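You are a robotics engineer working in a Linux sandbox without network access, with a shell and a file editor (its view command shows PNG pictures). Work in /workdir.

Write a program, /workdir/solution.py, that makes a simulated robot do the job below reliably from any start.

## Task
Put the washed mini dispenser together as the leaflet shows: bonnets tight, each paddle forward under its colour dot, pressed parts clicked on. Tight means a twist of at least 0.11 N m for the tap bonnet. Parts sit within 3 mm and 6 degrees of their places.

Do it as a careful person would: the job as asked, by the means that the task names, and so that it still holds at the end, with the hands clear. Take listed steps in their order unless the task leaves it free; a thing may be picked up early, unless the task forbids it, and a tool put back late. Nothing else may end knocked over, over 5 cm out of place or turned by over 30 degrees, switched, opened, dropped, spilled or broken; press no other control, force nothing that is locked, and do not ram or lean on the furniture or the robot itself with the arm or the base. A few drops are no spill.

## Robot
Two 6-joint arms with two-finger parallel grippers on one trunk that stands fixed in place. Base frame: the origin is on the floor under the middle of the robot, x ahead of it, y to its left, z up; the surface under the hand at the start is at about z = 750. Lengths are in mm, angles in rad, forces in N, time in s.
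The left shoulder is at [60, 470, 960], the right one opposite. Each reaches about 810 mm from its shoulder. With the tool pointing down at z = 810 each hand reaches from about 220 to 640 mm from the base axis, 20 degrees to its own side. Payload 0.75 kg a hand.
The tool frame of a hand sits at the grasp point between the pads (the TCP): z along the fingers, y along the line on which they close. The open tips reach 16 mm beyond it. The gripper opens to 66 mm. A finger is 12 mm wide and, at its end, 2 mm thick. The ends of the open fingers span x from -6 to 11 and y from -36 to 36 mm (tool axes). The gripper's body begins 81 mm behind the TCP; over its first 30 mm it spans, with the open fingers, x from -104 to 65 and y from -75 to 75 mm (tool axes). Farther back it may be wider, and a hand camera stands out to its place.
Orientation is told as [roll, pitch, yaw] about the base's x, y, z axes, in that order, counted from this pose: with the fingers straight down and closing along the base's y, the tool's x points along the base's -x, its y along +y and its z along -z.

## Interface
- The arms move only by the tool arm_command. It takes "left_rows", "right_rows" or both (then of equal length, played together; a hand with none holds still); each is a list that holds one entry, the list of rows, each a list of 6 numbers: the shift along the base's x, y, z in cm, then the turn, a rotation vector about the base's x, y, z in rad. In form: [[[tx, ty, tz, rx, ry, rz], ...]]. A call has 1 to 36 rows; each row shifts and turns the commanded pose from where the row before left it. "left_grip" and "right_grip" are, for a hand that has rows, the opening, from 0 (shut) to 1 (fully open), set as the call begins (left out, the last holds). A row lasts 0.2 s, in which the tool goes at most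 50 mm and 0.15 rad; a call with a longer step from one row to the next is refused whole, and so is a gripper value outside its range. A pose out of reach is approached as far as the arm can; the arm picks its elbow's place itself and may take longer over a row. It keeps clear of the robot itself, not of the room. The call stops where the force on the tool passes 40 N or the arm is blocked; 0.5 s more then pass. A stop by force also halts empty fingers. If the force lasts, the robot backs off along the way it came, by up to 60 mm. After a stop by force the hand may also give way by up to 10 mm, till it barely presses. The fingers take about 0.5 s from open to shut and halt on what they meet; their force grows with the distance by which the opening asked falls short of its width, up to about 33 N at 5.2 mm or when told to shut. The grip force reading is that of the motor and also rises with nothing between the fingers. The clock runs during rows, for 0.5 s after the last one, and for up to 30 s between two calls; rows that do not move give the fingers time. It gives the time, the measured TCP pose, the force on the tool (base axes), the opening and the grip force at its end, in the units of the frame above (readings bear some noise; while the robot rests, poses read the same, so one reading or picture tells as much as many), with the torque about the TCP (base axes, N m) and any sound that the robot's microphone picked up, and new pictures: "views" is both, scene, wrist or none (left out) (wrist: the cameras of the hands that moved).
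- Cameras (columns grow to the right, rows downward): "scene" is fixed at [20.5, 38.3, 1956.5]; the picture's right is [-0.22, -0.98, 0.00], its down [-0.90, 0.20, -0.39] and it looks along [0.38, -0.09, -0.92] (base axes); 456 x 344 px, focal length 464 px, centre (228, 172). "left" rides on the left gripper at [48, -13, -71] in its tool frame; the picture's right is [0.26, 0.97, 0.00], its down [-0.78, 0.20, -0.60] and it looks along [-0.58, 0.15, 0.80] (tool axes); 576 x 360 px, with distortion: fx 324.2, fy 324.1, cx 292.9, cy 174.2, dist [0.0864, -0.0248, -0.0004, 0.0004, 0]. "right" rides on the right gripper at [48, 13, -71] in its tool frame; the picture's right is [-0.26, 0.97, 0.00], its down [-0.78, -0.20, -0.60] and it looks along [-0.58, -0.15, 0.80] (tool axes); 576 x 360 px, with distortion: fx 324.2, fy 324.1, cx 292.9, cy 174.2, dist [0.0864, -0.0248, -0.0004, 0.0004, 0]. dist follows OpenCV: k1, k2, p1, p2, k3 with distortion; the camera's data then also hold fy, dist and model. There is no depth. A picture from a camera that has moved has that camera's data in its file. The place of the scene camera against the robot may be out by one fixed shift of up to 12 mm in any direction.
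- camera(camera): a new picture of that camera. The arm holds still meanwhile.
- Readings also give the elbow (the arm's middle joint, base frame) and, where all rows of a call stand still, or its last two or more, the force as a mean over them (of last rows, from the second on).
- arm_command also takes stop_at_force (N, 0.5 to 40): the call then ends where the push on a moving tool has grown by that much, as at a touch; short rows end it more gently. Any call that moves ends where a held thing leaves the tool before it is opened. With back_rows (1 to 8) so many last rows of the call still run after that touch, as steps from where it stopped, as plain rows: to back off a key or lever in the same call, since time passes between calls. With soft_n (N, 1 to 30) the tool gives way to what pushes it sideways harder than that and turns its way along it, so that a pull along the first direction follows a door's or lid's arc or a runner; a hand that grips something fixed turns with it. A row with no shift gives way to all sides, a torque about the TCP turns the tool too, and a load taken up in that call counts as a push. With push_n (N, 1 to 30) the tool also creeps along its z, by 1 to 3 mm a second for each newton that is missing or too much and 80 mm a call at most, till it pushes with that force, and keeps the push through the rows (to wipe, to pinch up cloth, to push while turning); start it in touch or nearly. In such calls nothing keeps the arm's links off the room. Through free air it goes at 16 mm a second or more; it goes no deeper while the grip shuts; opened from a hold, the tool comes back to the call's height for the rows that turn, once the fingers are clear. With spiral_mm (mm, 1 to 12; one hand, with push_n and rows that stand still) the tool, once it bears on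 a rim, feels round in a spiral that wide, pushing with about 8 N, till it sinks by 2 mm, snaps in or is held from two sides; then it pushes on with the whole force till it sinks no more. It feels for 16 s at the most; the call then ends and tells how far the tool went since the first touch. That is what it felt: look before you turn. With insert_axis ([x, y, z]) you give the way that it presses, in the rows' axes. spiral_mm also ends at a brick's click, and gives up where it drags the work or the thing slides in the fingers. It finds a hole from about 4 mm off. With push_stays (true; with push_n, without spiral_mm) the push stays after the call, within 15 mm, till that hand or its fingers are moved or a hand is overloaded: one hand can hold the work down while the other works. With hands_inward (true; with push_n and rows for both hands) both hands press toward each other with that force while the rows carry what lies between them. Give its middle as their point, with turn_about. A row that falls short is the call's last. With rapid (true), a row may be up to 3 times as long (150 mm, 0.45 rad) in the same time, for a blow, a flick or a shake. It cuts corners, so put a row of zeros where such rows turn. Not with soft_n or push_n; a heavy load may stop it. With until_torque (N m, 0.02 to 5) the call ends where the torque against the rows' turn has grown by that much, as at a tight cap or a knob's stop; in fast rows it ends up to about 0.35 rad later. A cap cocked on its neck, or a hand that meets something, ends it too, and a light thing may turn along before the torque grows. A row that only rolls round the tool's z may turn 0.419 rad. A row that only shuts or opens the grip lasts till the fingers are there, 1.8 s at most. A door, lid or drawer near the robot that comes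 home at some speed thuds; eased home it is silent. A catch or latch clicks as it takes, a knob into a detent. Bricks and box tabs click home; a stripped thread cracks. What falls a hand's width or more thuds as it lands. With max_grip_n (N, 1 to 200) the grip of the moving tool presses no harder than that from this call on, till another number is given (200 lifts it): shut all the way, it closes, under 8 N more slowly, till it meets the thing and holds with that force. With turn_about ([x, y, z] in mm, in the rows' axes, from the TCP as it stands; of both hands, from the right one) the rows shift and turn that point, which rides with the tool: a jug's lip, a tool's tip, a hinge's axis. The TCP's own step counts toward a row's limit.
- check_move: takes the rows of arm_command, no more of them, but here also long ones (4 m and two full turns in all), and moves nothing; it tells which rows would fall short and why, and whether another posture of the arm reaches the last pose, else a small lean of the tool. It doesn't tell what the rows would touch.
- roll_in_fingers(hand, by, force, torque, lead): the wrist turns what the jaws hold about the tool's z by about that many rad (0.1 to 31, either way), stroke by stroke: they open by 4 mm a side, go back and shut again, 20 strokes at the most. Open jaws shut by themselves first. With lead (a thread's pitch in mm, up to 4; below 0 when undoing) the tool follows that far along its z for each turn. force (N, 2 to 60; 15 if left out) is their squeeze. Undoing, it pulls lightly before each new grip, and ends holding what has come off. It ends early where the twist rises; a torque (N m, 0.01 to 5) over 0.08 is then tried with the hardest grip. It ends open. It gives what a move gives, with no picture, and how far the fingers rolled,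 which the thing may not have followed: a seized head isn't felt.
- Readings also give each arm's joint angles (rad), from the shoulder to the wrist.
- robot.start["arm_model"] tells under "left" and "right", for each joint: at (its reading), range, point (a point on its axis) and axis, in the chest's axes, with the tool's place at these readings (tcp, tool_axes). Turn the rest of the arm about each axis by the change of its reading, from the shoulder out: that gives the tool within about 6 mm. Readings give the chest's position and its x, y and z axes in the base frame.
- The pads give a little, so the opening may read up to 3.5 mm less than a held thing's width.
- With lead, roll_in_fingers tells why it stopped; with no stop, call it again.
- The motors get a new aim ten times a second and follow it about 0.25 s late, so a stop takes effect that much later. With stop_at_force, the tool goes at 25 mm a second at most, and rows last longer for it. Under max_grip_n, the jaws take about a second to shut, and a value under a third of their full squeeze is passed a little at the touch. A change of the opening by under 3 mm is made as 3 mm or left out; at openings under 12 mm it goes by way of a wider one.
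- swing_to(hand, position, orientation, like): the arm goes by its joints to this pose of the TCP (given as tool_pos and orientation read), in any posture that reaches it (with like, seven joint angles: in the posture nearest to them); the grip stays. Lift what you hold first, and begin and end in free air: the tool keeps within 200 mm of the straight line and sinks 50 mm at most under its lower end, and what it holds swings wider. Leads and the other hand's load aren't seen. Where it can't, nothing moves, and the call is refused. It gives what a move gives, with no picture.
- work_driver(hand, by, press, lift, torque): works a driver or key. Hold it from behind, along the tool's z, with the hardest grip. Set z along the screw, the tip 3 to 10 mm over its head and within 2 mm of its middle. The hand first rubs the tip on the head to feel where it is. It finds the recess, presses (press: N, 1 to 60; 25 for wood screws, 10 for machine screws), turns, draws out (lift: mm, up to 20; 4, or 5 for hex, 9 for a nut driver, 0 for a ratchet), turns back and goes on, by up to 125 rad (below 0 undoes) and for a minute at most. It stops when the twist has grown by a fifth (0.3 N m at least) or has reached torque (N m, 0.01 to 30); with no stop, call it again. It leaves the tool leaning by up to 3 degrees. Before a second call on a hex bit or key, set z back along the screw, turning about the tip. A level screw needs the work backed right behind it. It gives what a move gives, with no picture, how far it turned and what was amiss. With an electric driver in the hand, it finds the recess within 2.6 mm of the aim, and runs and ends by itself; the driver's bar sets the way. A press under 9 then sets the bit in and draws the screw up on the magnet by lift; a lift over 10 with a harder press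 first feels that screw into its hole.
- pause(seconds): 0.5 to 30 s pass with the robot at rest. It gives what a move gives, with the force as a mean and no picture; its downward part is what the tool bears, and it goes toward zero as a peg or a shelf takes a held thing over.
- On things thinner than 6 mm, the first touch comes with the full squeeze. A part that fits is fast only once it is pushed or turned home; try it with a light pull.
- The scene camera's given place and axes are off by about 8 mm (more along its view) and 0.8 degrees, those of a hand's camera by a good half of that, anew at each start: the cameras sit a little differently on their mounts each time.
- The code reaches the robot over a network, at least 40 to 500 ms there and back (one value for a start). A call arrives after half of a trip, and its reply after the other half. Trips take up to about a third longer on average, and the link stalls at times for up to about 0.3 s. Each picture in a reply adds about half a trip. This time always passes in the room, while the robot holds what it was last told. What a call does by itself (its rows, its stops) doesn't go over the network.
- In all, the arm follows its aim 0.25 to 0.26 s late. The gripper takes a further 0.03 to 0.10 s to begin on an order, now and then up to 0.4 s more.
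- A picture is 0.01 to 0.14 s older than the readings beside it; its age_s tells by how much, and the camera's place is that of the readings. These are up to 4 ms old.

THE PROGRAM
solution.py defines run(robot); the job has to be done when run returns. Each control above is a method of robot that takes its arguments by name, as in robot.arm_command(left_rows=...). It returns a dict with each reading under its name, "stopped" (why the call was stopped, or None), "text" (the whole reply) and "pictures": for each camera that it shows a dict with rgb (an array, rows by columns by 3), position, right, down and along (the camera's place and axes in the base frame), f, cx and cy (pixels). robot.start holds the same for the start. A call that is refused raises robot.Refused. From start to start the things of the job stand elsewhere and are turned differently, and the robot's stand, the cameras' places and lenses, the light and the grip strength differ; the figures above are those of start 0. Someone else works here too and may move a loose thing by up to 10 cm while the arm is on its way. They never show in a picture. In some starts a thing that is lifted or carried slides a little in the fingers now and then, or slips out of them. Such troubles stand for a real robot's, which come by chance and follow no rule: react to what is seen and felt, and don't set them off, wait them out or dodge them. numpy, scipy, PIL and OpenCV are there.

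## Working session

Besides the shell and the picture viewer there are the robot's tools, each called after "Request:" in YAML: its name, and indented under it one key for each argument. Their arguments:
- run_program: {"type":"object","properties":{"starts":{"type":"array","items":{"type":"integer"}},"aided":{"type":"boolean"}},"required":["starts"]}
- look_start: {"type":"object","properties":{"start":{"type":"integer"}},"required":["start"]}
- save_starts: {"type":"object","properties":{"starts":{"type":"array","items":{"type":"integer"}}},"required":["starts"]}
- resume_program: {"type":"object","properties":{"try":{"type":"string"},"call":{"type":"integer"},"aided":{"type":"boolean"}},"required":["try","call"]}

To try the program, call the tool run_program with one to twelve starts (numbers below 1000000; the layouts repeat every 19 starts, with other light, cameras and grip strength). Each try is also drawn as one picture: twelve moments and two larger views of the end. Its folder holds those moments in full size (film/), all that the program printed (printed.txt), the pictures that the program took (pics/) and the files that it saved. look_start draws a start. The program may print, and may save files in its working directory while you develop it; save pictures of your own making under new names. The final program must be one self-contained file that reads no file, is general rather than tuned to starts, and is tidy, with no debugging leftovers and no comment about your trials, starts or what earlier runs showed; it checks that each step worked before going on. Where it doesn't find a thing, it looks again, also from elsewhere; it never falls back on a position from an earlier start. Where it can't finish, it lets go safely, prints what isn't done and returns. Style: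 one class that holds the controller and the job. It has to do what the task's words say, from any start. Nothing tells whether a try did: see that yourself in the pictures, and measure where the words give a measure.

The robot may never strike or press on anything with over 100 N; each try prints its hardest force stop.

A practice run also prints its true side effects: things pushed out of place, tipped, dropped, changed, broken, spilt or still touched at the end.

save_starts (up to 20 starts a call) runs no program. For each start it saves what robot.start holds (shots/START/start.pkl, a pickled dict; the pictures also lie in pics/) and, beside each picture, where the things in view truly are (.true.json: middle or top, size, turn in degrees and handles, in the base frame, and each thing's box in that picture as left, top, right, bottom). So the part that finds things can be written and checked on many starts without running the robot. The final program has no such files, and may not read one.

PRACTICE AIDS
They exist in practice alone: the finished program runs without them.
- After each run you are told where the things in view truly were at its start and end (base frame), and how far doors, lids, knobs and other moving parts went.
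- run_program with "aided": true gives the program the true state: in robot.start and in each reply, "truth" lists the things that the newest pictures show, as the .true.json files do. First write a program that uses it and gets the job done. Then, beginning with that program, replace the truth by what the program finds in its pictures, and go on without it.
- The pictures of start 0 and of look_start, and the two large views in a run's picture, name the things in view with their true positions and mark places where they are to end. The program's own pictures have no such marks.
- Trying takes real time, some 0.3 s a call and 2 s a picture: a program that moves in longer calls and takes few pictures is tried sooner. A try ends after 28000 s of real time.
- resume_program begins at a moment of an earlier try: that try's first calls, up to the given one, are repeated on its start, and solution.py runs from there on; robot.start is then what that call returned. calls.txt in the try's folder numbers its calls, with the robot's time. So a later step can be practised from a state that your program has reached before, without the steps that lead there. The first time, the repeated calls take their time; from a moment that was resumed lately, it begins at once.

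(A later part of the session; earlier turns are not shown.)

```bash
cd /workdir; ls; wc -l src/*; cat src/a_geo.py
```

```text
dev
pics
runs
shots
solution.py
src
src_ctx3
src_ctx4
src_ctx6
start0
tmp
  175 src/a_geo.py
  160 src/b_mod.py
  160 src/c_vis.py
  167 src/d_est.py
  233 src/e_mov.py
  157 src/f_fnd.py
  183 src/g_hnd.py
  236 src/h_job.py
 1471 total
"""Puts the washed mini dispenser together as its leaflet shows.

Lengths are in mm, angles in rad, forces in N. A pose is a 4 x 4 matrix; a step between two poses is a shift
and a rotation vector. The hand cameras match the outlines of simple models of all things. One Kalman filter
holds where the things are, how they sit in the fingers, and how far the arms and cameras are from their readings.
"""
from itertools import product
from types import SimpleNamespace as Record

import cv2
import numpy as np
from numpy.linalg import inv, norm
from scipy.spatial import cKDTree
from scipy.spatial.transform import Rotation

DEG = np.pi / 180
UP = np.array([0.0, 0.0, 1.0])
TABLE = 750.0
TRAY_FLOOR = 754.0


# ---------------------------------------------------------------- poses and kinematics

SHOULDER = {"left": np.array([60.0, 470.0, 960.0]), "right": np.array([60.0, -470.0, 960.0])}
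UPPER_ARM, ELBOW_SET, FOREARM, HAND = np.hypot(60, 300), np.arctan2(60, 300), 300.0, 200.0
JOINT_LOW = np.array([-2.9, -1.7, 0.42, -2.9, 0.3, -2.95])
JOINT_HIGH = np.array([2.9, 1.17, 2.9, 2.9, 2.15, 2.95])
SLIP = np.array([2.5, 3.5, 5, 3, 3.5, 3.5]) * 1e-3  # how unevenly each joint follows its command
AIM_DOUBT = np.array([2, 2, 2, 0.006, 0.006, 0.004])
STIFFNESS = np.array([145, 235, 300, 80, 150, 60]) * 1e3  # N mm for each rad


def frame(position=(0, 0, 0), turn=(0, 0, 0)):
    pose = np.eye(4)
    pose[:3, :3], pose[:3, 3] = cv2.Rodrigues(np.array(turn, float))[0], position
    return pose


def spun(angle):
    return frame(turn=(0, 0, angle))


def raised(pose, height):
    return frame((0, 0, height)) @ pose


def nudged(pose, step):
    """The pose shifted, and turned about its own origin."""
    result = frame(pose[:3, 3] + step[:3], step[3:])
    result[:3, :3] = result[:3, :3] @ pose[:3, :3]
    return result


def step_to(start, end):
    return np.r_[end[:3, 3] - start[:3, 3], Rotation.from_matrix(end[:3, :3] @ start[:3, :3].T).as_rotvec()]


def carried(pose, points):
    return np.asarray(points, float) @ pose[..., :3, :3].swapaxes(-1, -2) + (
        pose[:3, 3] if pose.ndim == 2 else pose[:, None, :3, 3])


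def unit(vectors):
    return vectors / (norm(vectors, axis=-1, keepdims=True) + 1e-12)


def heading(vector):
    return np.arctan2(vector[1], vector[0])


def slopes(function, at, step=1e-5):
    """Jacobian by differences."""
    value = function(at)
    return np.stack([(function(at + change) - value) / step for change in np.eye(len(at)) * step], -1)


def forward(joints):
    """Tool poses and elbows, from the shoulder, for one row of joint angles or many."""
    q = np.atleast_2d(joints)
    elbow = Rotation.from_euler("ZY", np.c_[q[:, 0], q[:, 1] + ELBOW_SET]).apply(UPPER_ARM * UP)
    forearm = Rotation.from_euler("ZY", np.c_[q[:, 0], q[:, 1] + q[:, 2]])
    tool = np.tile(np.eye(4), (len(q), 1, 1))
    tool[:, :3, :3] = (forearm * Rotation.from_euler("ZYZ", q[:, 3:])).as_matrix()
    tool[:, :3, 3] = elbow + forearm.apply(FOREARM * UP) + HAND * tool[:, :3, 2]
    return (tool, elbow) if np.ndim(joints) == 2 else (tool[0], elbow[0])


def inverse(tools):
    """Joint angles, elbow up, for one tool pose or many; a stretched arm where they are out of reach."""
    tool = np.reshape(tools, (-1, 4, 4))
    x, y, z = (tool[:, :3, 3] - HAND * tool[:, :3, 2]).T
    bend = np.arccos(np.clip((x * x + y * y + z * z - UPPER_ARM ** 2 - FOREARM ** 2) / (2 * UPPER_ARM * FOREARM), -1, 1))
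    lean = np.arctan2(np.hypot(x, y), z) - np.arctan2(FOREARM * np.sin(bend), UPPER_ARM + FOREARM * np.cos(bend))
    forearm = Rotation.from_euler("ZY", np.c_[np.arctan2(y, x), lean + bend]).as_matrix()
    w = forearm.swapaxes(1, 2) @ tool[:, :3, :3]
    q = np.c_[np.arctan2(y, x), lean - ELBOW_SET, bend + ELBOW_SET, np.arctan2(w[:, 1, 2], w[:, 0, 2]),
              np.arccos(np.clip(w[:, 2, 2], -1, 1)), np.arctan2(w[:, 2, 1], -w[:, 2, 0])]
    return q if np.ndim(tools) == 3 else q[0]


def command(joints, trend=0.0):
    """The command that brings the joints to these angles against their weight and, turning that way, their friction."""
    fore = FOREARM * np.sin(joints[1] + joints[2])
    reach = UPPER_ARM * np.sin(joints[1] + ELBOW_SET) + fore
    sag = [0, 0.057 * reach - 3, 0.02 * fore, 0, 10 * np.sin(joints[1] + joints[2] + joints[4]), 0]
    return joints + (trend * np.array([2.6, 4.4 + 0.033 * reach, 7.8, 2.2, 3.5, 2.2]) - sag) / 1000


def fine_joints(joints):
    """The three joints, the shoulder's first, that shift the tool by a few centimetres most evenly."""
    return [1, 0, 4 if abs(joints[3]) < 1.1 else 3]


def tool_axes(azimuth, lean):
    """Fingers down, but leaning so that they point a little toward the azimuth; the camera trails behind."""
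    return spun(azimuth) @ frame(turn=(0, np.pi - lean, 0))


# ---------------------------------------------------------------- models

def ring(radius, z, long=0.0, wide=0.0, sides=32):
    """A level circle, or a rectangle with round corners whose straight parts span +-long and +-wide."""
    angle = (np.arange(sides) + 0.5) * 2 * np.pi / sides
    c, s = np.cos(angle), np.sin(angle)
    radius = max(radius, 0.02) * (1 + (np.pi / sides) ** 2 / 3)
    return np.c_[radius * c + long * np.sign(c), radius * s + wide * np.sign(s), np.full(sides, float(z))]


def loft(rings, pose=np.eye(4), marks=None, contour=True):
    """The skin over a run of rings: from the bottom outward, up the outside, and in again at the top.

    marks numbers the rings that show as edges (by default, those where the skin bends sharply); contour tells
    whether the solid's outline shows, too.
    """
    here = carried(pose, rings)
    along = np.roll(here, -1, 1)
    normal = unit(np.cross(along[1:] - here[:-1], here[1:] - along[:-1]))
    faces = np.concatenate([np.stack([here[:-1], along[:-1], along[1:]], 2),
                            np.stack([here[:-1], along[1:], here[1:]], 2)]).reshape(-1, 3, 3)
    rounds = np.stack([here[1:-1], along[1:-1], normal[1:], normal[:-1]], 2)
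    seams = np.stack([here[:-1], here[1:], np.roll(normal, 1, 1), normal], 2)
    edges = np.concatenate([rounds, seams]).reshape(-1, 4, 3)
    sharp = (edges[:, 2] * edges[:, 3]).sum(1) < 0.8
    if marks is not None:
        sharp = np.isin(np.arange(len(edges)) // here.shape[1] + 1, marks)
    keep = (sharp | contour) & (norm(edges[:, 1] - edges[:, 0], axis=1) > 0.05)
    area = norm(np.cross(faces[:, 1] - faces[:, 0], faces[:, 2] - faces[:, 0]), axis=1)
    return Record(faces=faces[area > 0.1], edges=edges[keep], sharp=sharp[keep])


def lathe(profile, at=(0, 0, 0), turn=(0, 0, 0), sides=32, **shown):
    """A solid of revolution, or a rounded box, from the arguments of its rings."""
    return loft([ring(*row, sides=sides) for row in profile], frame(at, turn), **shown)


def block(low, high, **shown):
    (x, y, z), middle = np.subtract(high, low) / 2, np.add(high, low) / 2
    return lathe([(0, -z), (0, -z, x, y), (0, z, x, y), (0, z)], middle, sides=4, **shown)


def surface(faces, spacing):
    """Points all over these triangles, about this far apart."""
    area = norm(np.cross(faces[:, 1] - faces[:, 0], faces[:, 2] - faces[:, 0]), axis=1) / 2
    random, count = np.random.default_rng(0), int(8 * area.sum() / spacing ** 2)
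    points = np.einsum("ni,nij->nj", random.dirichlet([1, 1, 1], count),
                       faces[random.choice(len(faces), count, p=area / area.sum())])
    points = np.vstack([faces.reshape(-1, 3), points])
    return points[np.unique(np.round(points / spacing), axis=0, return_index=True)[1]]


def model(*solids, spacing=3.0):
    shape = Record(**{key: np.concatenate([vars(solid)[key] for solid in solids]) for key in vars(solids[0])})
    shape.points = surface(shape.faces, spacing)
    shape.low, shape.high = shape.points.min(0), shape.points.max(0)
    return shape
```

```bash
cd /workdir; cat src/b_mod.py
```

```text
def finger(width, side, grown=0.0):
    """One finger in the tool's frame, with the jaws this far apart."""
    tip = np.array([[-1, 0, 15.7], [8.8, 0, 15.7], [8.8, 2.1, 15.7], [-1, 2.1, 15.7]])
    root = np.array([[-29, 7.6, -62], [20, 7.6, -62], [24.5, 35.5, -62], [-29, 35.5, -62]])
    back = root - [0, 0, 19]
    rings = np.array([np.tile(back.mean(0), (4, 1)), back, root, tip, np.tile(tip.mean(0), (4, 1))])
    rings = (rings + grown * np.array([[-1, -1, 1], [1, -1, 1], [1, 1, 1], [-1, 1, 1]]) + [0, width / 2, 0]) * [1, side, 1]
    return loft(rings[:, ::side])


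def finger_edges(width):
    """The edges of the fingers that stand out against the room, as a model."""
    lines = np.array([[[-1.5, 0.14, 14.3], [-17, 4.36, -28.6]], [[0.5, 0, 15.7], [7.3, 0, 15.7]],
                      [[9.1, 2.7, 14.3], [14.9, 15.1, -14.6]]]) + [0, width / 2, 0]
    lines = np.concatenate([lines, lines * [1, -1, 1]])
    edges = np.concatenate([lines, np.tile([0.0, 0.0, -1.0], (6, 2, 1))], 1)
    return Record(faces=np.zeros((0, 3, 3)), edges=edges, sharp=np.ones(6, bool))


FACING = (0, -np.pi / 2, 0)  # turns a solid's axis toward the front of the dispenser
TANK = np.array([39.5, 0.0, 229.0])
PEG = np.array([39.5, 0.0, 164.5])
BOSS = np.array([99.0, -75.7, 238.8])
TAPS = {"red": np.array([-90.8, 48.15, 167.9]), "blue": np.array([-90.8, -48.15, 167.9])}
DOTS = {colour: np.array([-45.0, tap[1], 206.2]) for colour, tap in TAPS.items()}
UNSEEN = {"marks": (), "contour": False}


def line(start, end, normal):
    """A lone edge that shows from one side."""
    return Record(faces=np.zeros((0, 3, 3)), edges=np.array([[start, end, normal, normal]], float), sharp=np.ones(1, bool))


def dispenser_model():
    """Its origin is on the table under its middle; x runs from its front to its back."""
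    solids = [
        lathe([(0, 0), (24, 0, 60, 76), (24, 223, 60, 76), (17, 229, 61, 76), (61.8, 229), (61.8, 160), (54, 152),
               (6.2, 152), (6.2, PEG[2]), (0, PEG[2])], TANK * [1, 1, 0], sides=64, marks=(4,), contour=False),
        lathe([(0, -9), (4.4, -9), (4.4, 0), (0, 0)], BOSS, **UNSEEN),
        block((-125.5, -83, 0), (-44, 83, 5), **UNSEEN), block((-60, -86, 0), (-44, 86, 30), **UNSEEN)]
    for tap, dot in zip(TAPS.values(), DOTS.values()):
        side = np.sign(tap[1])
        solids += [
            lathe([(0, -52), (4.5, -52), (6, -39), (13.1, -35), (13.1, 0), (9.6, 0), (9.6, -18), (0, -18)], tap,
                  marks=(5,), contour=False),
            lathe([(0, 0), (15, 0), (15, 3), (9, 3), (9, 36), (0, 36)], (-44, tap[1], 142), FACING, **UNSEEN),
            lathe([(0, -0.3), (6.95, -0.3), (6.95, 0), (0, 0)], dot, FACING, marks=(2,), contour=False),
            block((-123, side * 79.7 - 3, 0), (-60, side * 79.7 + 3, 16), **UNSEEN)]
    return model(*solids, spacing=4.0)


def surroundings_model():
    """Room to keep out of, behind the trays, in the dispenser's frame."""
    leaning = [[(135, y, 0), (290, y, 0), (290, y, 280), (275, y, 280)] for y in (-120, -620)]
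    return model(loft(np.array(leaning), **UNSEEN), block((235, -120, 0), (245, 620, 450), **UNSEEN), spacing=12.0)


def paddle_model():
    """The hub stands on the origin and the blade slopes down along -x."""
    half = np.array([(-8.5, 6.75), (-25.1, 13.4), (-42.3, 13.2), (-46.2, 10.5), (-48, 6.3)])
    rim = np.r_[half, half[::-1] * [1, -1]]
    top = np.c_[rim, 20.5 + 0.308 * rim[:, 0]]
    low = top - 2.5 * UP
    blade = loft(np.array([np.tile(low.mean(0), (10, 1)), low, top, np.tile(top.mean(0), (10, 1))]), marks=())
    return model(lathe([(0, 0.2), (8.9, 0.2), (8.9, 17.7), (6.7, 19.9), (0, 19.9)], marks=()), blade, spacing=2.0)


def kind(shape, tint, probes, hold, width, turns=0, floor=0.0, squash=1.0):
    """A kind of part.

    tint is its colour, as the logs of red and blue over green; probes are points where that shows. hold is the
    point that the fingertips pinch, and width how thick the part is there. turns tells how many times it looks the
    same in a full turn (0 for round ones), floor how high it lies over a tray, and squash how a grip flattens it.
    """
    edges = shape.edges * ([[1, squash, 1]] * 2 + [[squash, 1, squash]] * 2)
    pinched = Record(**{**vars(shape), "faces": shape.faces * [1, squash, 1], "edges": edges})
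    return Record(shape=shape, pinched=pinched, tint=np.array(tint), probes=np.array(probes, float), hold=np.array(hold, float),
                  width=width, turns=turns, floor=floor)


def upright(*heights):
    return [(0, 0, z) for z in heights]


KINDS = {
    "baffle": kind(
        model(lathe([(0, 17.4), (47.6, 17.4), (47.6, 19.8), (9, 19.8), (9, 34), (8, 35), (0, 35)], sides=48, marks=(3, 5)),
              lathe([(0, 0), (43, 0), (43, 17.4), (0, 17.4)], **UNSEEN)),
        (-0.5, 0.42), ring(36, 20, sides=8), (0, 0, 28.5), 18.0, floor=-1.0),
    "collar": kind(
        model(lathe([(0, 0.5), (32.5, 0.5), (58, 30), (58, 39.6), (77.8, 39.6), (77.8, 41.9), (74.6, 47.1), (59.8, 47.9),
                     (56.2, 44.3), (55.3, 31), (30.9, 4.2), (9.8, 4.2), (9.8, 21.2), (0, 21.2)], sides=48, marks=(7, 9, 10, 12))),
        (0, 0), np.r_[ring(67, 47, sides=8), upright(21)], (0, 0, 15), 19.6),
    "spike": kind(
        model(lathe([(0, 0.5), (13.5, 0.5), (13.5, 15.9), (12.2, 16.9), (8.55, 16.9), (8.55, 27), (7.45, 33), (4.8, 37.5),
                     (2.5, 39), (0, 39)], marks=(2, 3, 4)), spacing=2.0),
        (0.04, -0.15), upright(8, 15, 22, 30), (0, 0, 24), 17.1),
    "filter": kind(
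        model(lathe([(0, 0.2), (10, 0.2), (10, 18.5), (8.5, 19.6), (6.55, 19.9), (0, 19.9)], marks=(4,)), spacing=2.0),
        (-0.52, -0.46), ring(8, 3, sides=6), (0, 0, 14), 20.0),
    "pan": kind(
        model(lathe([(0, 1), (6, 1, 21.4, 67.6), (7.5, 3, 21.4, 67.6), (7.5, 23.6, 21.4, 67.6), (4.75, 23.6, 21.4, 67.6),
                     (4.75, 4, 21.4, 67.6), (0, 4)], sides=16, marks=(4,)),
              *[line((-23, side * 65.5, 18.5), (23, side * 65.5, 18.5), (0, -side, 0.1)) for side in (1, -1)]),
        (0, 0), ring(0, 15, 14, 58, sides=4).tolist() + upright(15), (27.5, 0, 15), 2.8, turns=2),
    "grille": kind(
        model(block((-24.3, -70.2, 0.5), (24.3, 70.2, 3.8), marks=()), block((-20.4, -3.7, 3.8), (20.4, 3.7, 13.5), marks=(2,))),
        (-0.03, 0.05), ring(0, 3, 22, 50, sides=4).tolist() + upright(10), (-14, 0, 10), 7.4, turns=2, floor=8.0),
    "plunger": kind(
        model(lathe([(0, 1), (8.1, 1), (8.9, 2), (8.9, 13.5), (8.1, 14.3), (3, 14.3), (3, 51.3), (2.3, 52), (0, 52)], marks=(5,)),
              spacing=2.0),
        (0.11, -0.42), upright(2, 4, 6), (0, 0, 42), 6.0, squash=0.7),
    "spring": kind(
        model(lathe([(4.8, 1), (4.8, 0), (6.2, 0), (6.2, 17), (4.8, 17), (4.8, 1)], marks=()), spacing=2.0),
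        (-0.07, -0.02), upright(6, 9, 12, 15), (0, 0, 13), 13.0),
    "bonnet": kind(
        model(lathe([(0, 0.4), (16.5, 0.4), (16.5, 24.7), (15.3, 26), (3.8, 26), (3.8, 10), (0, 10)], marks=(2, 4)), spacing=2.0),
        (0, 0), np.r_[ring(10, 26, sides=4), upright(5)], (0, 0, 17), 33.0),
    "red paddle": kind(paddle_model(), (0.8, 0.09), [(0, 0, 15), (-20, 0, 13), (-40, 7, 7), (-40, -7, 7)], (0, 0, 13.5), 17.8, 1),
    "blue paddle": kind(paddle_model(), (-0.36, 0.52), [(0, 0, 15), (-20, 0, 13), (-40, 7, 7), (-40, -7, 7)], (0, 0, 13.5), 17.8, 1),
}


PINCH = np.array([3.5, 0.0, 13.0])  # where the fingertips meet a part, in the tool's frame
HEEL, TOE = np.array([7.0, 0.0, 15.7]), np.array([-1.0, 0.0, 15.7])  # where shut, leaning fingers press down and ahead
THREAD, PITCH = 6.0, 2.0  # how far a bonnet goes down its thread, and how far in a turn
PUSHES = (6, 13, 18, 22, 26, 30)
SQUEEZE = {"spring": 8, "bonnet": 20}
LEANS = np.array([0, 8, 15, 21, 25, 28, 31, 34, 38, 45]) * DEG


# Views of the dispenser (spot, distance, slope, swing), and spots round it where its parts lie
VIEWS = {"right": [((-30, 0, 200), 250, 55, 15), ((-70, 0, 170), 220, 30, -45), ((-70, 0, 170), 220, 45, 15),
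                   ((-70, 0, 150), 230, 60, -30)],
         "left": [((-30, 0, 200), 280, 40, 0), ((-70, 0, 170), 240, 30, 35), ((-70, 0, 170), 250, 50, -10)]}
SPOTS = {"right": [(20, -290, 10), (-120, -230, 10), (-120, -370, 10), (-60, -300, 10), (20, -200, 10), (20, -390, 10),
                   (-170, -60, 0), (-170, 50, 0), (-60, -480, 0), (-180, -300, 0)],
         "left": [(-100, 270, 10), (-60, 390, 10), (50, 420, 10), (50, 270, 10), (-130, 400, 10), (120, 330, 10),
                  (-30, 500, 0), (-30, 180, 0), (-180, 200, 0)]}
TANK_REACH = 640.0  # how far from its shoulder the hand can work down in the tank


def opening(part):
    """How wide the fingers go down round a part."""
    return max(part.kind.width + 15, 24)


def hand_points(width, camera):
    """Points on the fingers and on the rest of the hand, in the tool's frame, and the gap that each has to keep."""
    fingers = FINGER_POINTS + [0, width / 2, 0]
    points = np.vstack([fingers, fingers * [1, -1, 1], PALM_POINTS, carried(camera, CAMERA_POINTS)])
    return points, np.interp(points[:, 2], [-80, -10], [4.0, 1.5])


FINGER_POINTS = np.vstack([surface(finger(0, 1).faces, 7.0), [p for p in surface(finger(0, 1).faces, 3.0) if p[2] > -8]])
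PALM_POINTS = model(block((-20, -75, -108), (28, 75, -81)), block((-104, -25, -140), (-20, 25, -84)),
                    block((-35, -28, -215), (25, 28, -108)), spacing=10.0).points
CAMERA_POINTS = model(block((-8, -8, -17), (8, 8, 0)), spacing=6.0).points
```

```bash
cd /workdir; cat src/c_vis.py src/d_est.py
```

```text
# ---------------------------------------------------------------- pictures

CONTRAST = np.array([[0.33, 0.33, 0.33], [1.0, -1.0, 0.0], [-0.4, -0.4, 0.8]], np.float32)


def prepare(picture):
    """A picture with what the matching needs: smooth colours, and how they change at two scales."""
    rgb = picture["rgb"].astype(np.float32)
    view = Record(rgb=rgb, smooth=cv2.GaussianBlur(rgb, (0, 0), 0.6), dist=np.array(picture["dist"], float),
                  focal=np.array([picture["f"], picture["fy"]]), centre=np.array([picture["cx"], picture["cy"]]),
                  free=np.zeros(rgb.shape[:2], np.uint8), changes={})
    view.free[3:-3, 3:-3] = 1
    logs = np.log(view.smooth + 10)
    view.tint = logs[..., [0, 2]] - logs[..., [1]]
    for blur in (1.2, 2.5):
        colours = cv2.GaussianBlur(np.log(rgb + 15), (0, 0), blur) @ CONTRAST.T
        dy, dx = np.gradient(colours * 2.5 * blur, axis=(0, 1))
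        view.changes[blur] = np.dstack([(dx * dx - dy * dy).sum(2), 2 * (dx * dy).sum(2)])
    return view


def project(view, points):
    """Pixels of points given in the camera's frame."""
    flat = points[..., :2] / np.maximum(points[..., 2:], 1.0)
    r2 = np.minimum((flat ** 2).sum(-1, keepdims=True), 2.0)
    return flat * (1 + view.dist[0] * r2 + view.dist[1] * r2 * r2) * view.focal + view.centre


def sight(view, pixel):
    """The direction, in the camera's frame, that a pixel sees."""
    flat = (np.asarray(pixel, float) - view.centre) / view.focal
    for _ in range(5):
        flat = flat + (pixel - project(view, np.r_[flat, 1.0])) / view.focal
    return unit(np.r_[flat, 1.0])


def lookup(image, pixels):
    column = np.clip(pixels[..., 0] + 0.5, 0, image.shape[1] - 1).astype(int)
    return image[np.clip(pixels[..., 1] + 0.5, 0, image.shape[0] - 1).astype(int), column]


def hidden(points, faces, slack=1.2):
    """Which points lie behind one of the triangles; all in the camera's frame."""
    if not len(points):
        return np.zeros(0, bool)
    faces = faces[(np.linalg.det(faces) < -1e-3) & (faces[:, :, 2].max(1) > 1)]
    flat, corners = points[:, :2] / points[:, 2:], faces[:, :, :2] / np.maximum(faces[:, :, 2:], 1e-3)
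    faces = faces[((corners.max(1) > flat.min(0)) & (corners.min(1) < flat.max(0))).all(1)]
    shares = inv(faces.swapaxes(1, 2)).astype(np.float32) @ points.T.astype(np.float32)
    return ((shares.min(1) > -1e-5) & (shares.sum(1) > 1 + slack / norm(points, axis=1))).any(0)


def outline(view, shape, pose, blockers=(), count=300, spacing=3.0, masked=True):
    """Points on the edges of a model that should show, and their directions; pose and result in the camera's frame."""
    start, end, before, after = shape.edges.swapaxes(0, 1)
    toward = inv(pose)[:3, 3] - start
    first, second = (toward * before).sum(1) > 0, (toward * after).sum(1) > 0
    convex = (np.cross(before, after) * (end - start)).sum(1) > 0
    shown = np.where(first == second, first & shape.sharp, convex)
    start, end = carried(pose, start[shown]), carried(pose, end[shown])
    ahead = (start[:, 2] > 20) & (end[:, 2] > 20)
    start, end = start[ahead], end[ahead]
    length = np.r_[0, np.cumsum(np.minimum(norm(project(view, end) - project(view, start), axis=1), 300))]
    spacing = max(spacing, length[-1] / count / 2)
    where = np.interp(np.arange(spacing / 2, length[-1], spacing), length, np.arange(len(length)))
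    index = where.astype(int)
    points = start[index] + (where - index)[:, None] * (end - start)[index]
    keep = lookup(view.free, project(view, points)) >= masked
    keep[keep] = ~hidden(points[keep], np.concatenate([carried(pose, shape.faces), *blockers]))
    return points[keep], unit(end - start)[index][keep]


def across(view, points, directions):
    """Pixels of edge points, and the directions across the edge there."""
    pixels = project(view, points)
    along = unit(project(view, points + 0.1 * directions) - pixels)
    return pixels, along[:, ::-1] * [-1, 1]


def edginess(view, pixels, normals, blur):
    """From 0 to 1, how clearly the picture has an edge of that direction at those pixels."""
    doubled = np.c_[normals[:, 0] ** 2 - normals[:, 1] ** 2, 2 * normals[:, 0] * normals[:, 1]].astype(np.float32)
    change = lookup(view.changes[blur], pixels)
    size = np.sqrt(np.hypot(change[..., 0], change[..., 1])) + 1e-6
    agreement = np.maximum((change * doubled).sum(-1) / size ** 2, 0)
    return np.where(lookup(view.free, pixels) > 0, agreement ** 2 * size / (size + 0.12), 0.12)


def nearest_edges(view, pixels, normals, reach):
    """How far along each normal the best edge lies, and its contrast."""
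    steps = np.arange(-reach - 1, reach + 1.01, 0.5)
    sideways = normals[:, None, None, ::-1] * [-1, 1] * np.array([-1.0, 0.0, 1.0])[:, None]
    line = pixels[:, None] + steps[:, None] * normals[:, None]
    grid = (line[:, :, None] + sideways).reshape(len(pixels), -1, 2).astype(np.float32)
    colours = cv2.remap(view.smooth, grid, None, cv2.INTER_CUBIC).reshape(len(pixels), -1, 3, 3).mean(2)
    contrast = norm((colours[:, 2:] - colours[:, :-2]) @ CONTRAST.T, axis=2) / (colours.mean((1, 2)) + 15)[:, None]
    low, middle, high = contrast[:, :-2], contrast[:, 1:-1], contrast[:, 2:]
    peak = (middle >= low) & (middle >= high) & (lookup(view.free, line[:, 2:-2]) > 0)
    merit = peak * np.sqrt(middle) * np.exp(-0.5 * (steps[2:-2] / (0.7 * reach)) ** 2)
    best = np.arange(len(pixels)), merit.argmax(1)
    fine = 0.25 * (low - high)[best] / np.minimum((low - 2 * middle + high)[best], -1e-9)
    return steps[2:-2][best[1]] + np.clip(fine, -0.5, 0.5), (middle * peak)[best]


def pixel_slopes(view, points, pose):
    """How the pixels of a model's points move with a step of its pose."""
    by_point = np.stack([(project(view, points + 0.01 * axis) - project(view, points)) / 0.01 for axis in np.eye(3)], -1)
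    return np.concatenate([by_point, np.cross((points - pose[:3, 3])[:, None], by_point)], -1)


def refine(view, shape, guess, doubt, blockers, step, reaches):
    """Draws a model's outline onto the edges near it; see match."""
    for reach in reaches:
        pose = nudged(guess, step)
        points, directions = outline(view, shape, pose, blockers)
        if len(points) < 12:
            return None
        pixels, normals = across(view, points, directions)
        gap, contrast = nearest_edges(view, pixels, normals, reach)
        rows = np.einsum("ni,nij->nj", normals, pixel_slopes(view, points, pose))
        trust = contrast ** 2 / (contrast ** 2 + 0.04 ** 2) * min(1.0, 60 / len(points)) / 0.6 ** 2
        target = gap + rows @ step
        for _ in range(4):
            weight = trust / (1 + ((target - rows @ step) / (0.3 * reach)) ** 2)
            cover = inv(inv(doubt) + rows.T @ (rows * weight[:, None]))
            step = cover @ rows.T @ (weight * target)
    share, surprise = np.mean((np.abs(target - rows @ step) < 1.0) & (contrast > 0.02)), np.sqrt(step @ inv(doubt) @ step)
    return Record(step=step, cover=cover, rows=rows, count=len(points), share=share, surprise=surprise,
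                  merit=share - 0.008 * surprise ** 2)


def match(view, shape, guess, doubt, blockers=()):
    """Fits a model to the picture, from a guess of its pose in the camera's frame and that guess's covariance.

    Gives the step from the guess, its covariance, and the share of the outline that the picture bears out.
    """
    step, random, root = np.zeros(6), np.random.default_rng(0), np.linalg.cholesky(doubt)
    points, directions = outline(view, shape, guess, blockers, count=150)
    if len(points) < 12:
        return None
    pixels, normals = across(view, points, directions)
    moves = pixel_slopes(view, points, guess) @ root
    spread, tries = np.sqrt(np.median((moves ** 2).sum((1, 2)))), np.zeros((1, 6))
    for width in (w for w in (1.3, 0.5, 0.25, 0.12, 0.06) if w * spread > 0.7):
        tries = np.vstack([tries, tries[random.integers(len(tries), size=1500)] + width * random.normal(size=(1500, 6))])
        places = pixels + (tries @ moves.reshape(-1, 6).T).reshape(len(tries), -1, 2)
        merit = edginess(view, places, normals, 2.5 if width * spread > 3 else 1.2).mean(1)
        tries = tries[np.argsort(0.004 * (tries ** 2).sum(1) - merit)[:12]]
        step = root @ tries[0]
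    fit = refine(view, shape, guess, doubt, blockers, step, (4.0, 3.0, 2.0, 1.5))
    if fit is None or not 0.45 < fit.share < 0.88:
        return fit
    # It may have caught the wrong one of two close edges: try again along the ways that move the outline least.
    _, effects, ways = np.linalg.svd(fit.rows @ root / np.sqrt(fit.count), full_matrices=False)
    jumps = [root @ way * min(size / effect, 2.5) * side for way, effect in list(zip(ways[effects > 0.4], effects))[-2:]
             for size, side in product((1.5, 3.0), (1, -1))]
    fits = [refine(view, shape, guess, doubt, blockers, fit.step + jump, (2.5, 2.0, 1.5)) for jump in jumps]
    return max([fit, *filter(None, fits)], key=lambda other: other.merit + 0.02 * (other is fit))


# ---------------------------------------------------------------- the controller and the job

ARM_DOUBT = np.r_[np.array([1.2, 0.7, 0.5, 2.5, 1.8, 2.2]) * DEG, 7, 7, 3]
WOBBLE = np.r_[[0.5] * 3, [0.12 * DEG] * 3]  # what the arm's error model leaves over; it changes with the posture
MOUNT_DOUBT = np.r_[[4.0] * 3, [0.5 * DEG] * 3]


def doubts(xy, z, tilt, yaw):
    return np.array([xy, xy, z, tilt * DEG, tilt * DEG, yaw * DEG])


class Assembler:
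    def __init__(self, robot):
        self.robot, self.reply, self.clicked = robot, robot.start, False
        self.state, self.cover, self.things = np.zeros(0), np.zeros((0, 0)), []
        self.left, self.right = self.add_arm("left"), self.add_arm("right")
        self.dispenser = self.add_thing("dispenser", dispenser_model())
        self.surroundings = self.add_thing("surroundings", surroundings_model())
        names = [*KINDS, "plunger", "spring", "bonnet"]
        self.parts = [self.add_thing(name, KINDS[name].shape, KINDS[name]) for name in sorted(names, key=names.index)]
        self.spare = self.add_unknowns(doubts(0.1, 0.1, 0.05, 0.05))

    # ------------------------------------------------------------ the filter

    def add_unknowns(self, doubt):
        index = len(self.state) + np.arange(len(doubt))
        self.state, self.cover = np.pad(self.state, (0, len(doubt))), np.pad(self.cover, (0, len(doubt)))
        self.cover[index, index] = np.square(doubt)
        return index

    def add_arm(self, name):
        arm = Record(number=name, name=name, parent=None, anchor=None, index=self.add_unknowns(np.r_[ARM_DOUBT, 3, 3, 3, WOBBLE[3:]]),
                     joints=self.read_joints(name), width=self.reply[name + "_gripper_width"])
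        self.state[arm.index[8]] = -4.0  # the arms hang a little lower than they read
        arm.white = np.zeros(2)
        self.restart(arm, 1.0)
        picture = self.reply["pictures"][name]
        axes = Rotation.from_matrix(np.array([picture["right"], picture["down"], picture["along"]]).T).as_rotvec()
        arm.camera = Record(parent=arm, index=self.add_unknowns(MOUNT_DOUBT),
                            anchor=inv(forward(arm.joints)[0]) @ frame(picture["position"] - SHOULDER[name], axes))
        return arm

    def add_thing(self, name, shape, kind=None):
        thing = Record(number=len(self.things), name=name, shape=shape, kind=kind, parent=None, anchor=None, hint=None,
                       index=self.add_unknowns(np.ones(6)))
        self.things.append(thing)
        return thing

    def other(self, arm):
        return self.left if arm is self.right else self.right

    def read_joints(self, name):
        """The six angles that move; those of the left arm are read as in a mirror."""
        return np.delete(self.reply[name + "_joint angles"], 2) * ([-1, 1, 1, -1, 1, -1] if name == "left" else 1)

    def put(self, thing, pose, doubt, parent=None):
        """Starts a thing's estimate anew, at a pose in its parent's frame."""
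        thing.anchor, thing.parent = pose, parent
        self.state[thing.index] = self.cover[thing.index] = self.cover[:, thing.index] = 0
        self.loosen(thing, doubt)

    def loosen(self, thing, doubt):
        self.cover[thing.index, thing.index] += np.square(doubt)

    def note_joints(self, arm, joints):
        """Takes a new reading; the farther the arm went, the less is known of its wobble."""
        went, index = norm(joints - arm.joints), arm.index[9:]
        kept = np.exp(-went / 0.5 - min(went / 0.02, 0.15))
        self.state[index] *= kept
        self.cover[index] *= kept
        self.cover[:, index] *= kept
        self.cover[index, index] += (1 - kept ** 2) * WOBBLE ** 2
        arm.joints = joints

    def where(self, thing, state=None):
        """The true pose of an arm's tool, a camera or a thing."""
        own = (self.state if state is None else state)[thing.index]
        if thing.anchor is None:
            return nudged(forward(thing.joints + own[:6])[0], own[9:] + np.r_[SHOULDER[thing.name] + own[6:9], 0, 0, 0])
        pose = nudged(thing.anchor, own)
        return pose if thing.parent is None else self.where(thing.parent, state) @ pose

    def seen_from(self, camera, thing):
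        """A thing's pose in a camera's frame, and how that changes with the filter's state."""
        index, links = set(), [camera, thing]
        for link in links:
            index.update(link.index)
            links += [link.parent] if link.parent else []
        index = sorted(index)

        def relative(values):
            state = self.state.copy()
            state[index] = values
            return inv(self.where(camera, state)) @ self.where(thing, state)

        pose, jacobian = relative(self.state[index]), np.zeros((6, len(self.state)))
        jacobian[:, index] = slopes(lambda values: step_to(pose, relative(values)), self.state[index])
        return pose, jacobian

    def learn(self, view, thing, fitter):
        """Lets the fitter correct a thing's expected pose in a picture, and spreads that over the filter's state."""
        guess, jacobian = self.seen_from(view.arm.camera, thing)
        doubt = jacobian @ self.cover @ jacobian.T + np.diag(doubts(0.03, 0.03, 0.02, 0.02) ** 2)
        fit = fitter(guess, doubt)
        if fit:
            gain = self.cover @ jacobian.T @ inv(doubt)
            change = gain @ fit.step
            self.state += change
            self.state += gain @ step_to(inv(self.where(view.arm.camera)) @ self.where(thing), nudged(guess, fit.step))
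            self.cover += np.diag((0.03 * change) ** 2) - gain @ (doubt - fit.cover) @ gain.T
            self.cover = (self.cover + self.cover.T) / 2
        return fit

    def observe(self, view, thing, least=0.55):
        """The match of a thing where it is expected, or None; with it, its estimate and the arm's get better."""
        def fitter(guess, doubt):
            fit = self.last_fit = match(view, thing.shape, guess, doubt, self.blockers(view, thing))
            return fit if fit and fit.share > least and fit.surprise < 6 else None
        return self.learn(view, thing, fitter)

    def track(self, view, thing, doubt, least=0.55):
        """Whether a thing shows that may have moved by up to about that much."""
        before, best = (self.state, self.cover), (0.0, self.state, self.cover)
        for rank, share in enumerate((0.06, 0.3, 1.0)):
            self.state, self.cover = (values.copy() for values in before)
            self.loosen(thing, share * doubt)
            fit = self.observe(view, thing, least)
            merit = fit.merit - 0.04 * rank if fit else 0
            if merit > best[0]:
                best = merit, self.state, self.cover
            if best[0] > 0.8:
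                break
        merit, self.state, self.cover = best
        return merit > 0

    def blockers(self, view, but):
        if but.parent is view.arm:
            return []
        into = inv(self.where(view.arm.camera))
        return [carried(into @ self.where(thing), thing.shape.faces) for thing in self.things
                if thing not in (but, self.surroundings) and thing.anchor is not None]

    # ------------------------------------------------------------ looking

    def take_view(self, arm):
        view = prepare(self.reply["pictures"][arm.name])
        view.arm = arm
        return view

    def snap(self, arm, grip=None):
        self.send(arm, np.zeros((1, 6)), grip, views="wrist")
        view = self.take_view(arm)
        self.mask_fingers(view)
        return view

    def mask_fingers(self, view):
        into = inv(self.where(view.arm.camera)) @ self.where(view.arm)
        for side in (1, -1):
            corners = carried(into, finger(view.arm.width, side, 0.8).faces).reshape(-1, 3)
            cv2.fillConvexPoly(view.free, cv2.convexHull(project(view, corners[corners[:, 2] > 3]).astype(np.int32)), 0)

    def calibrate_camera(self, view):
        """The fingers in a picture tell how the camera sits on the hand."""
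        fingers = Record(parent=view.arm, anchor=np.eye(4), index=self.spare, shape=finger_edges(view.arm.width))
        return self.observe(view, fingers)
```

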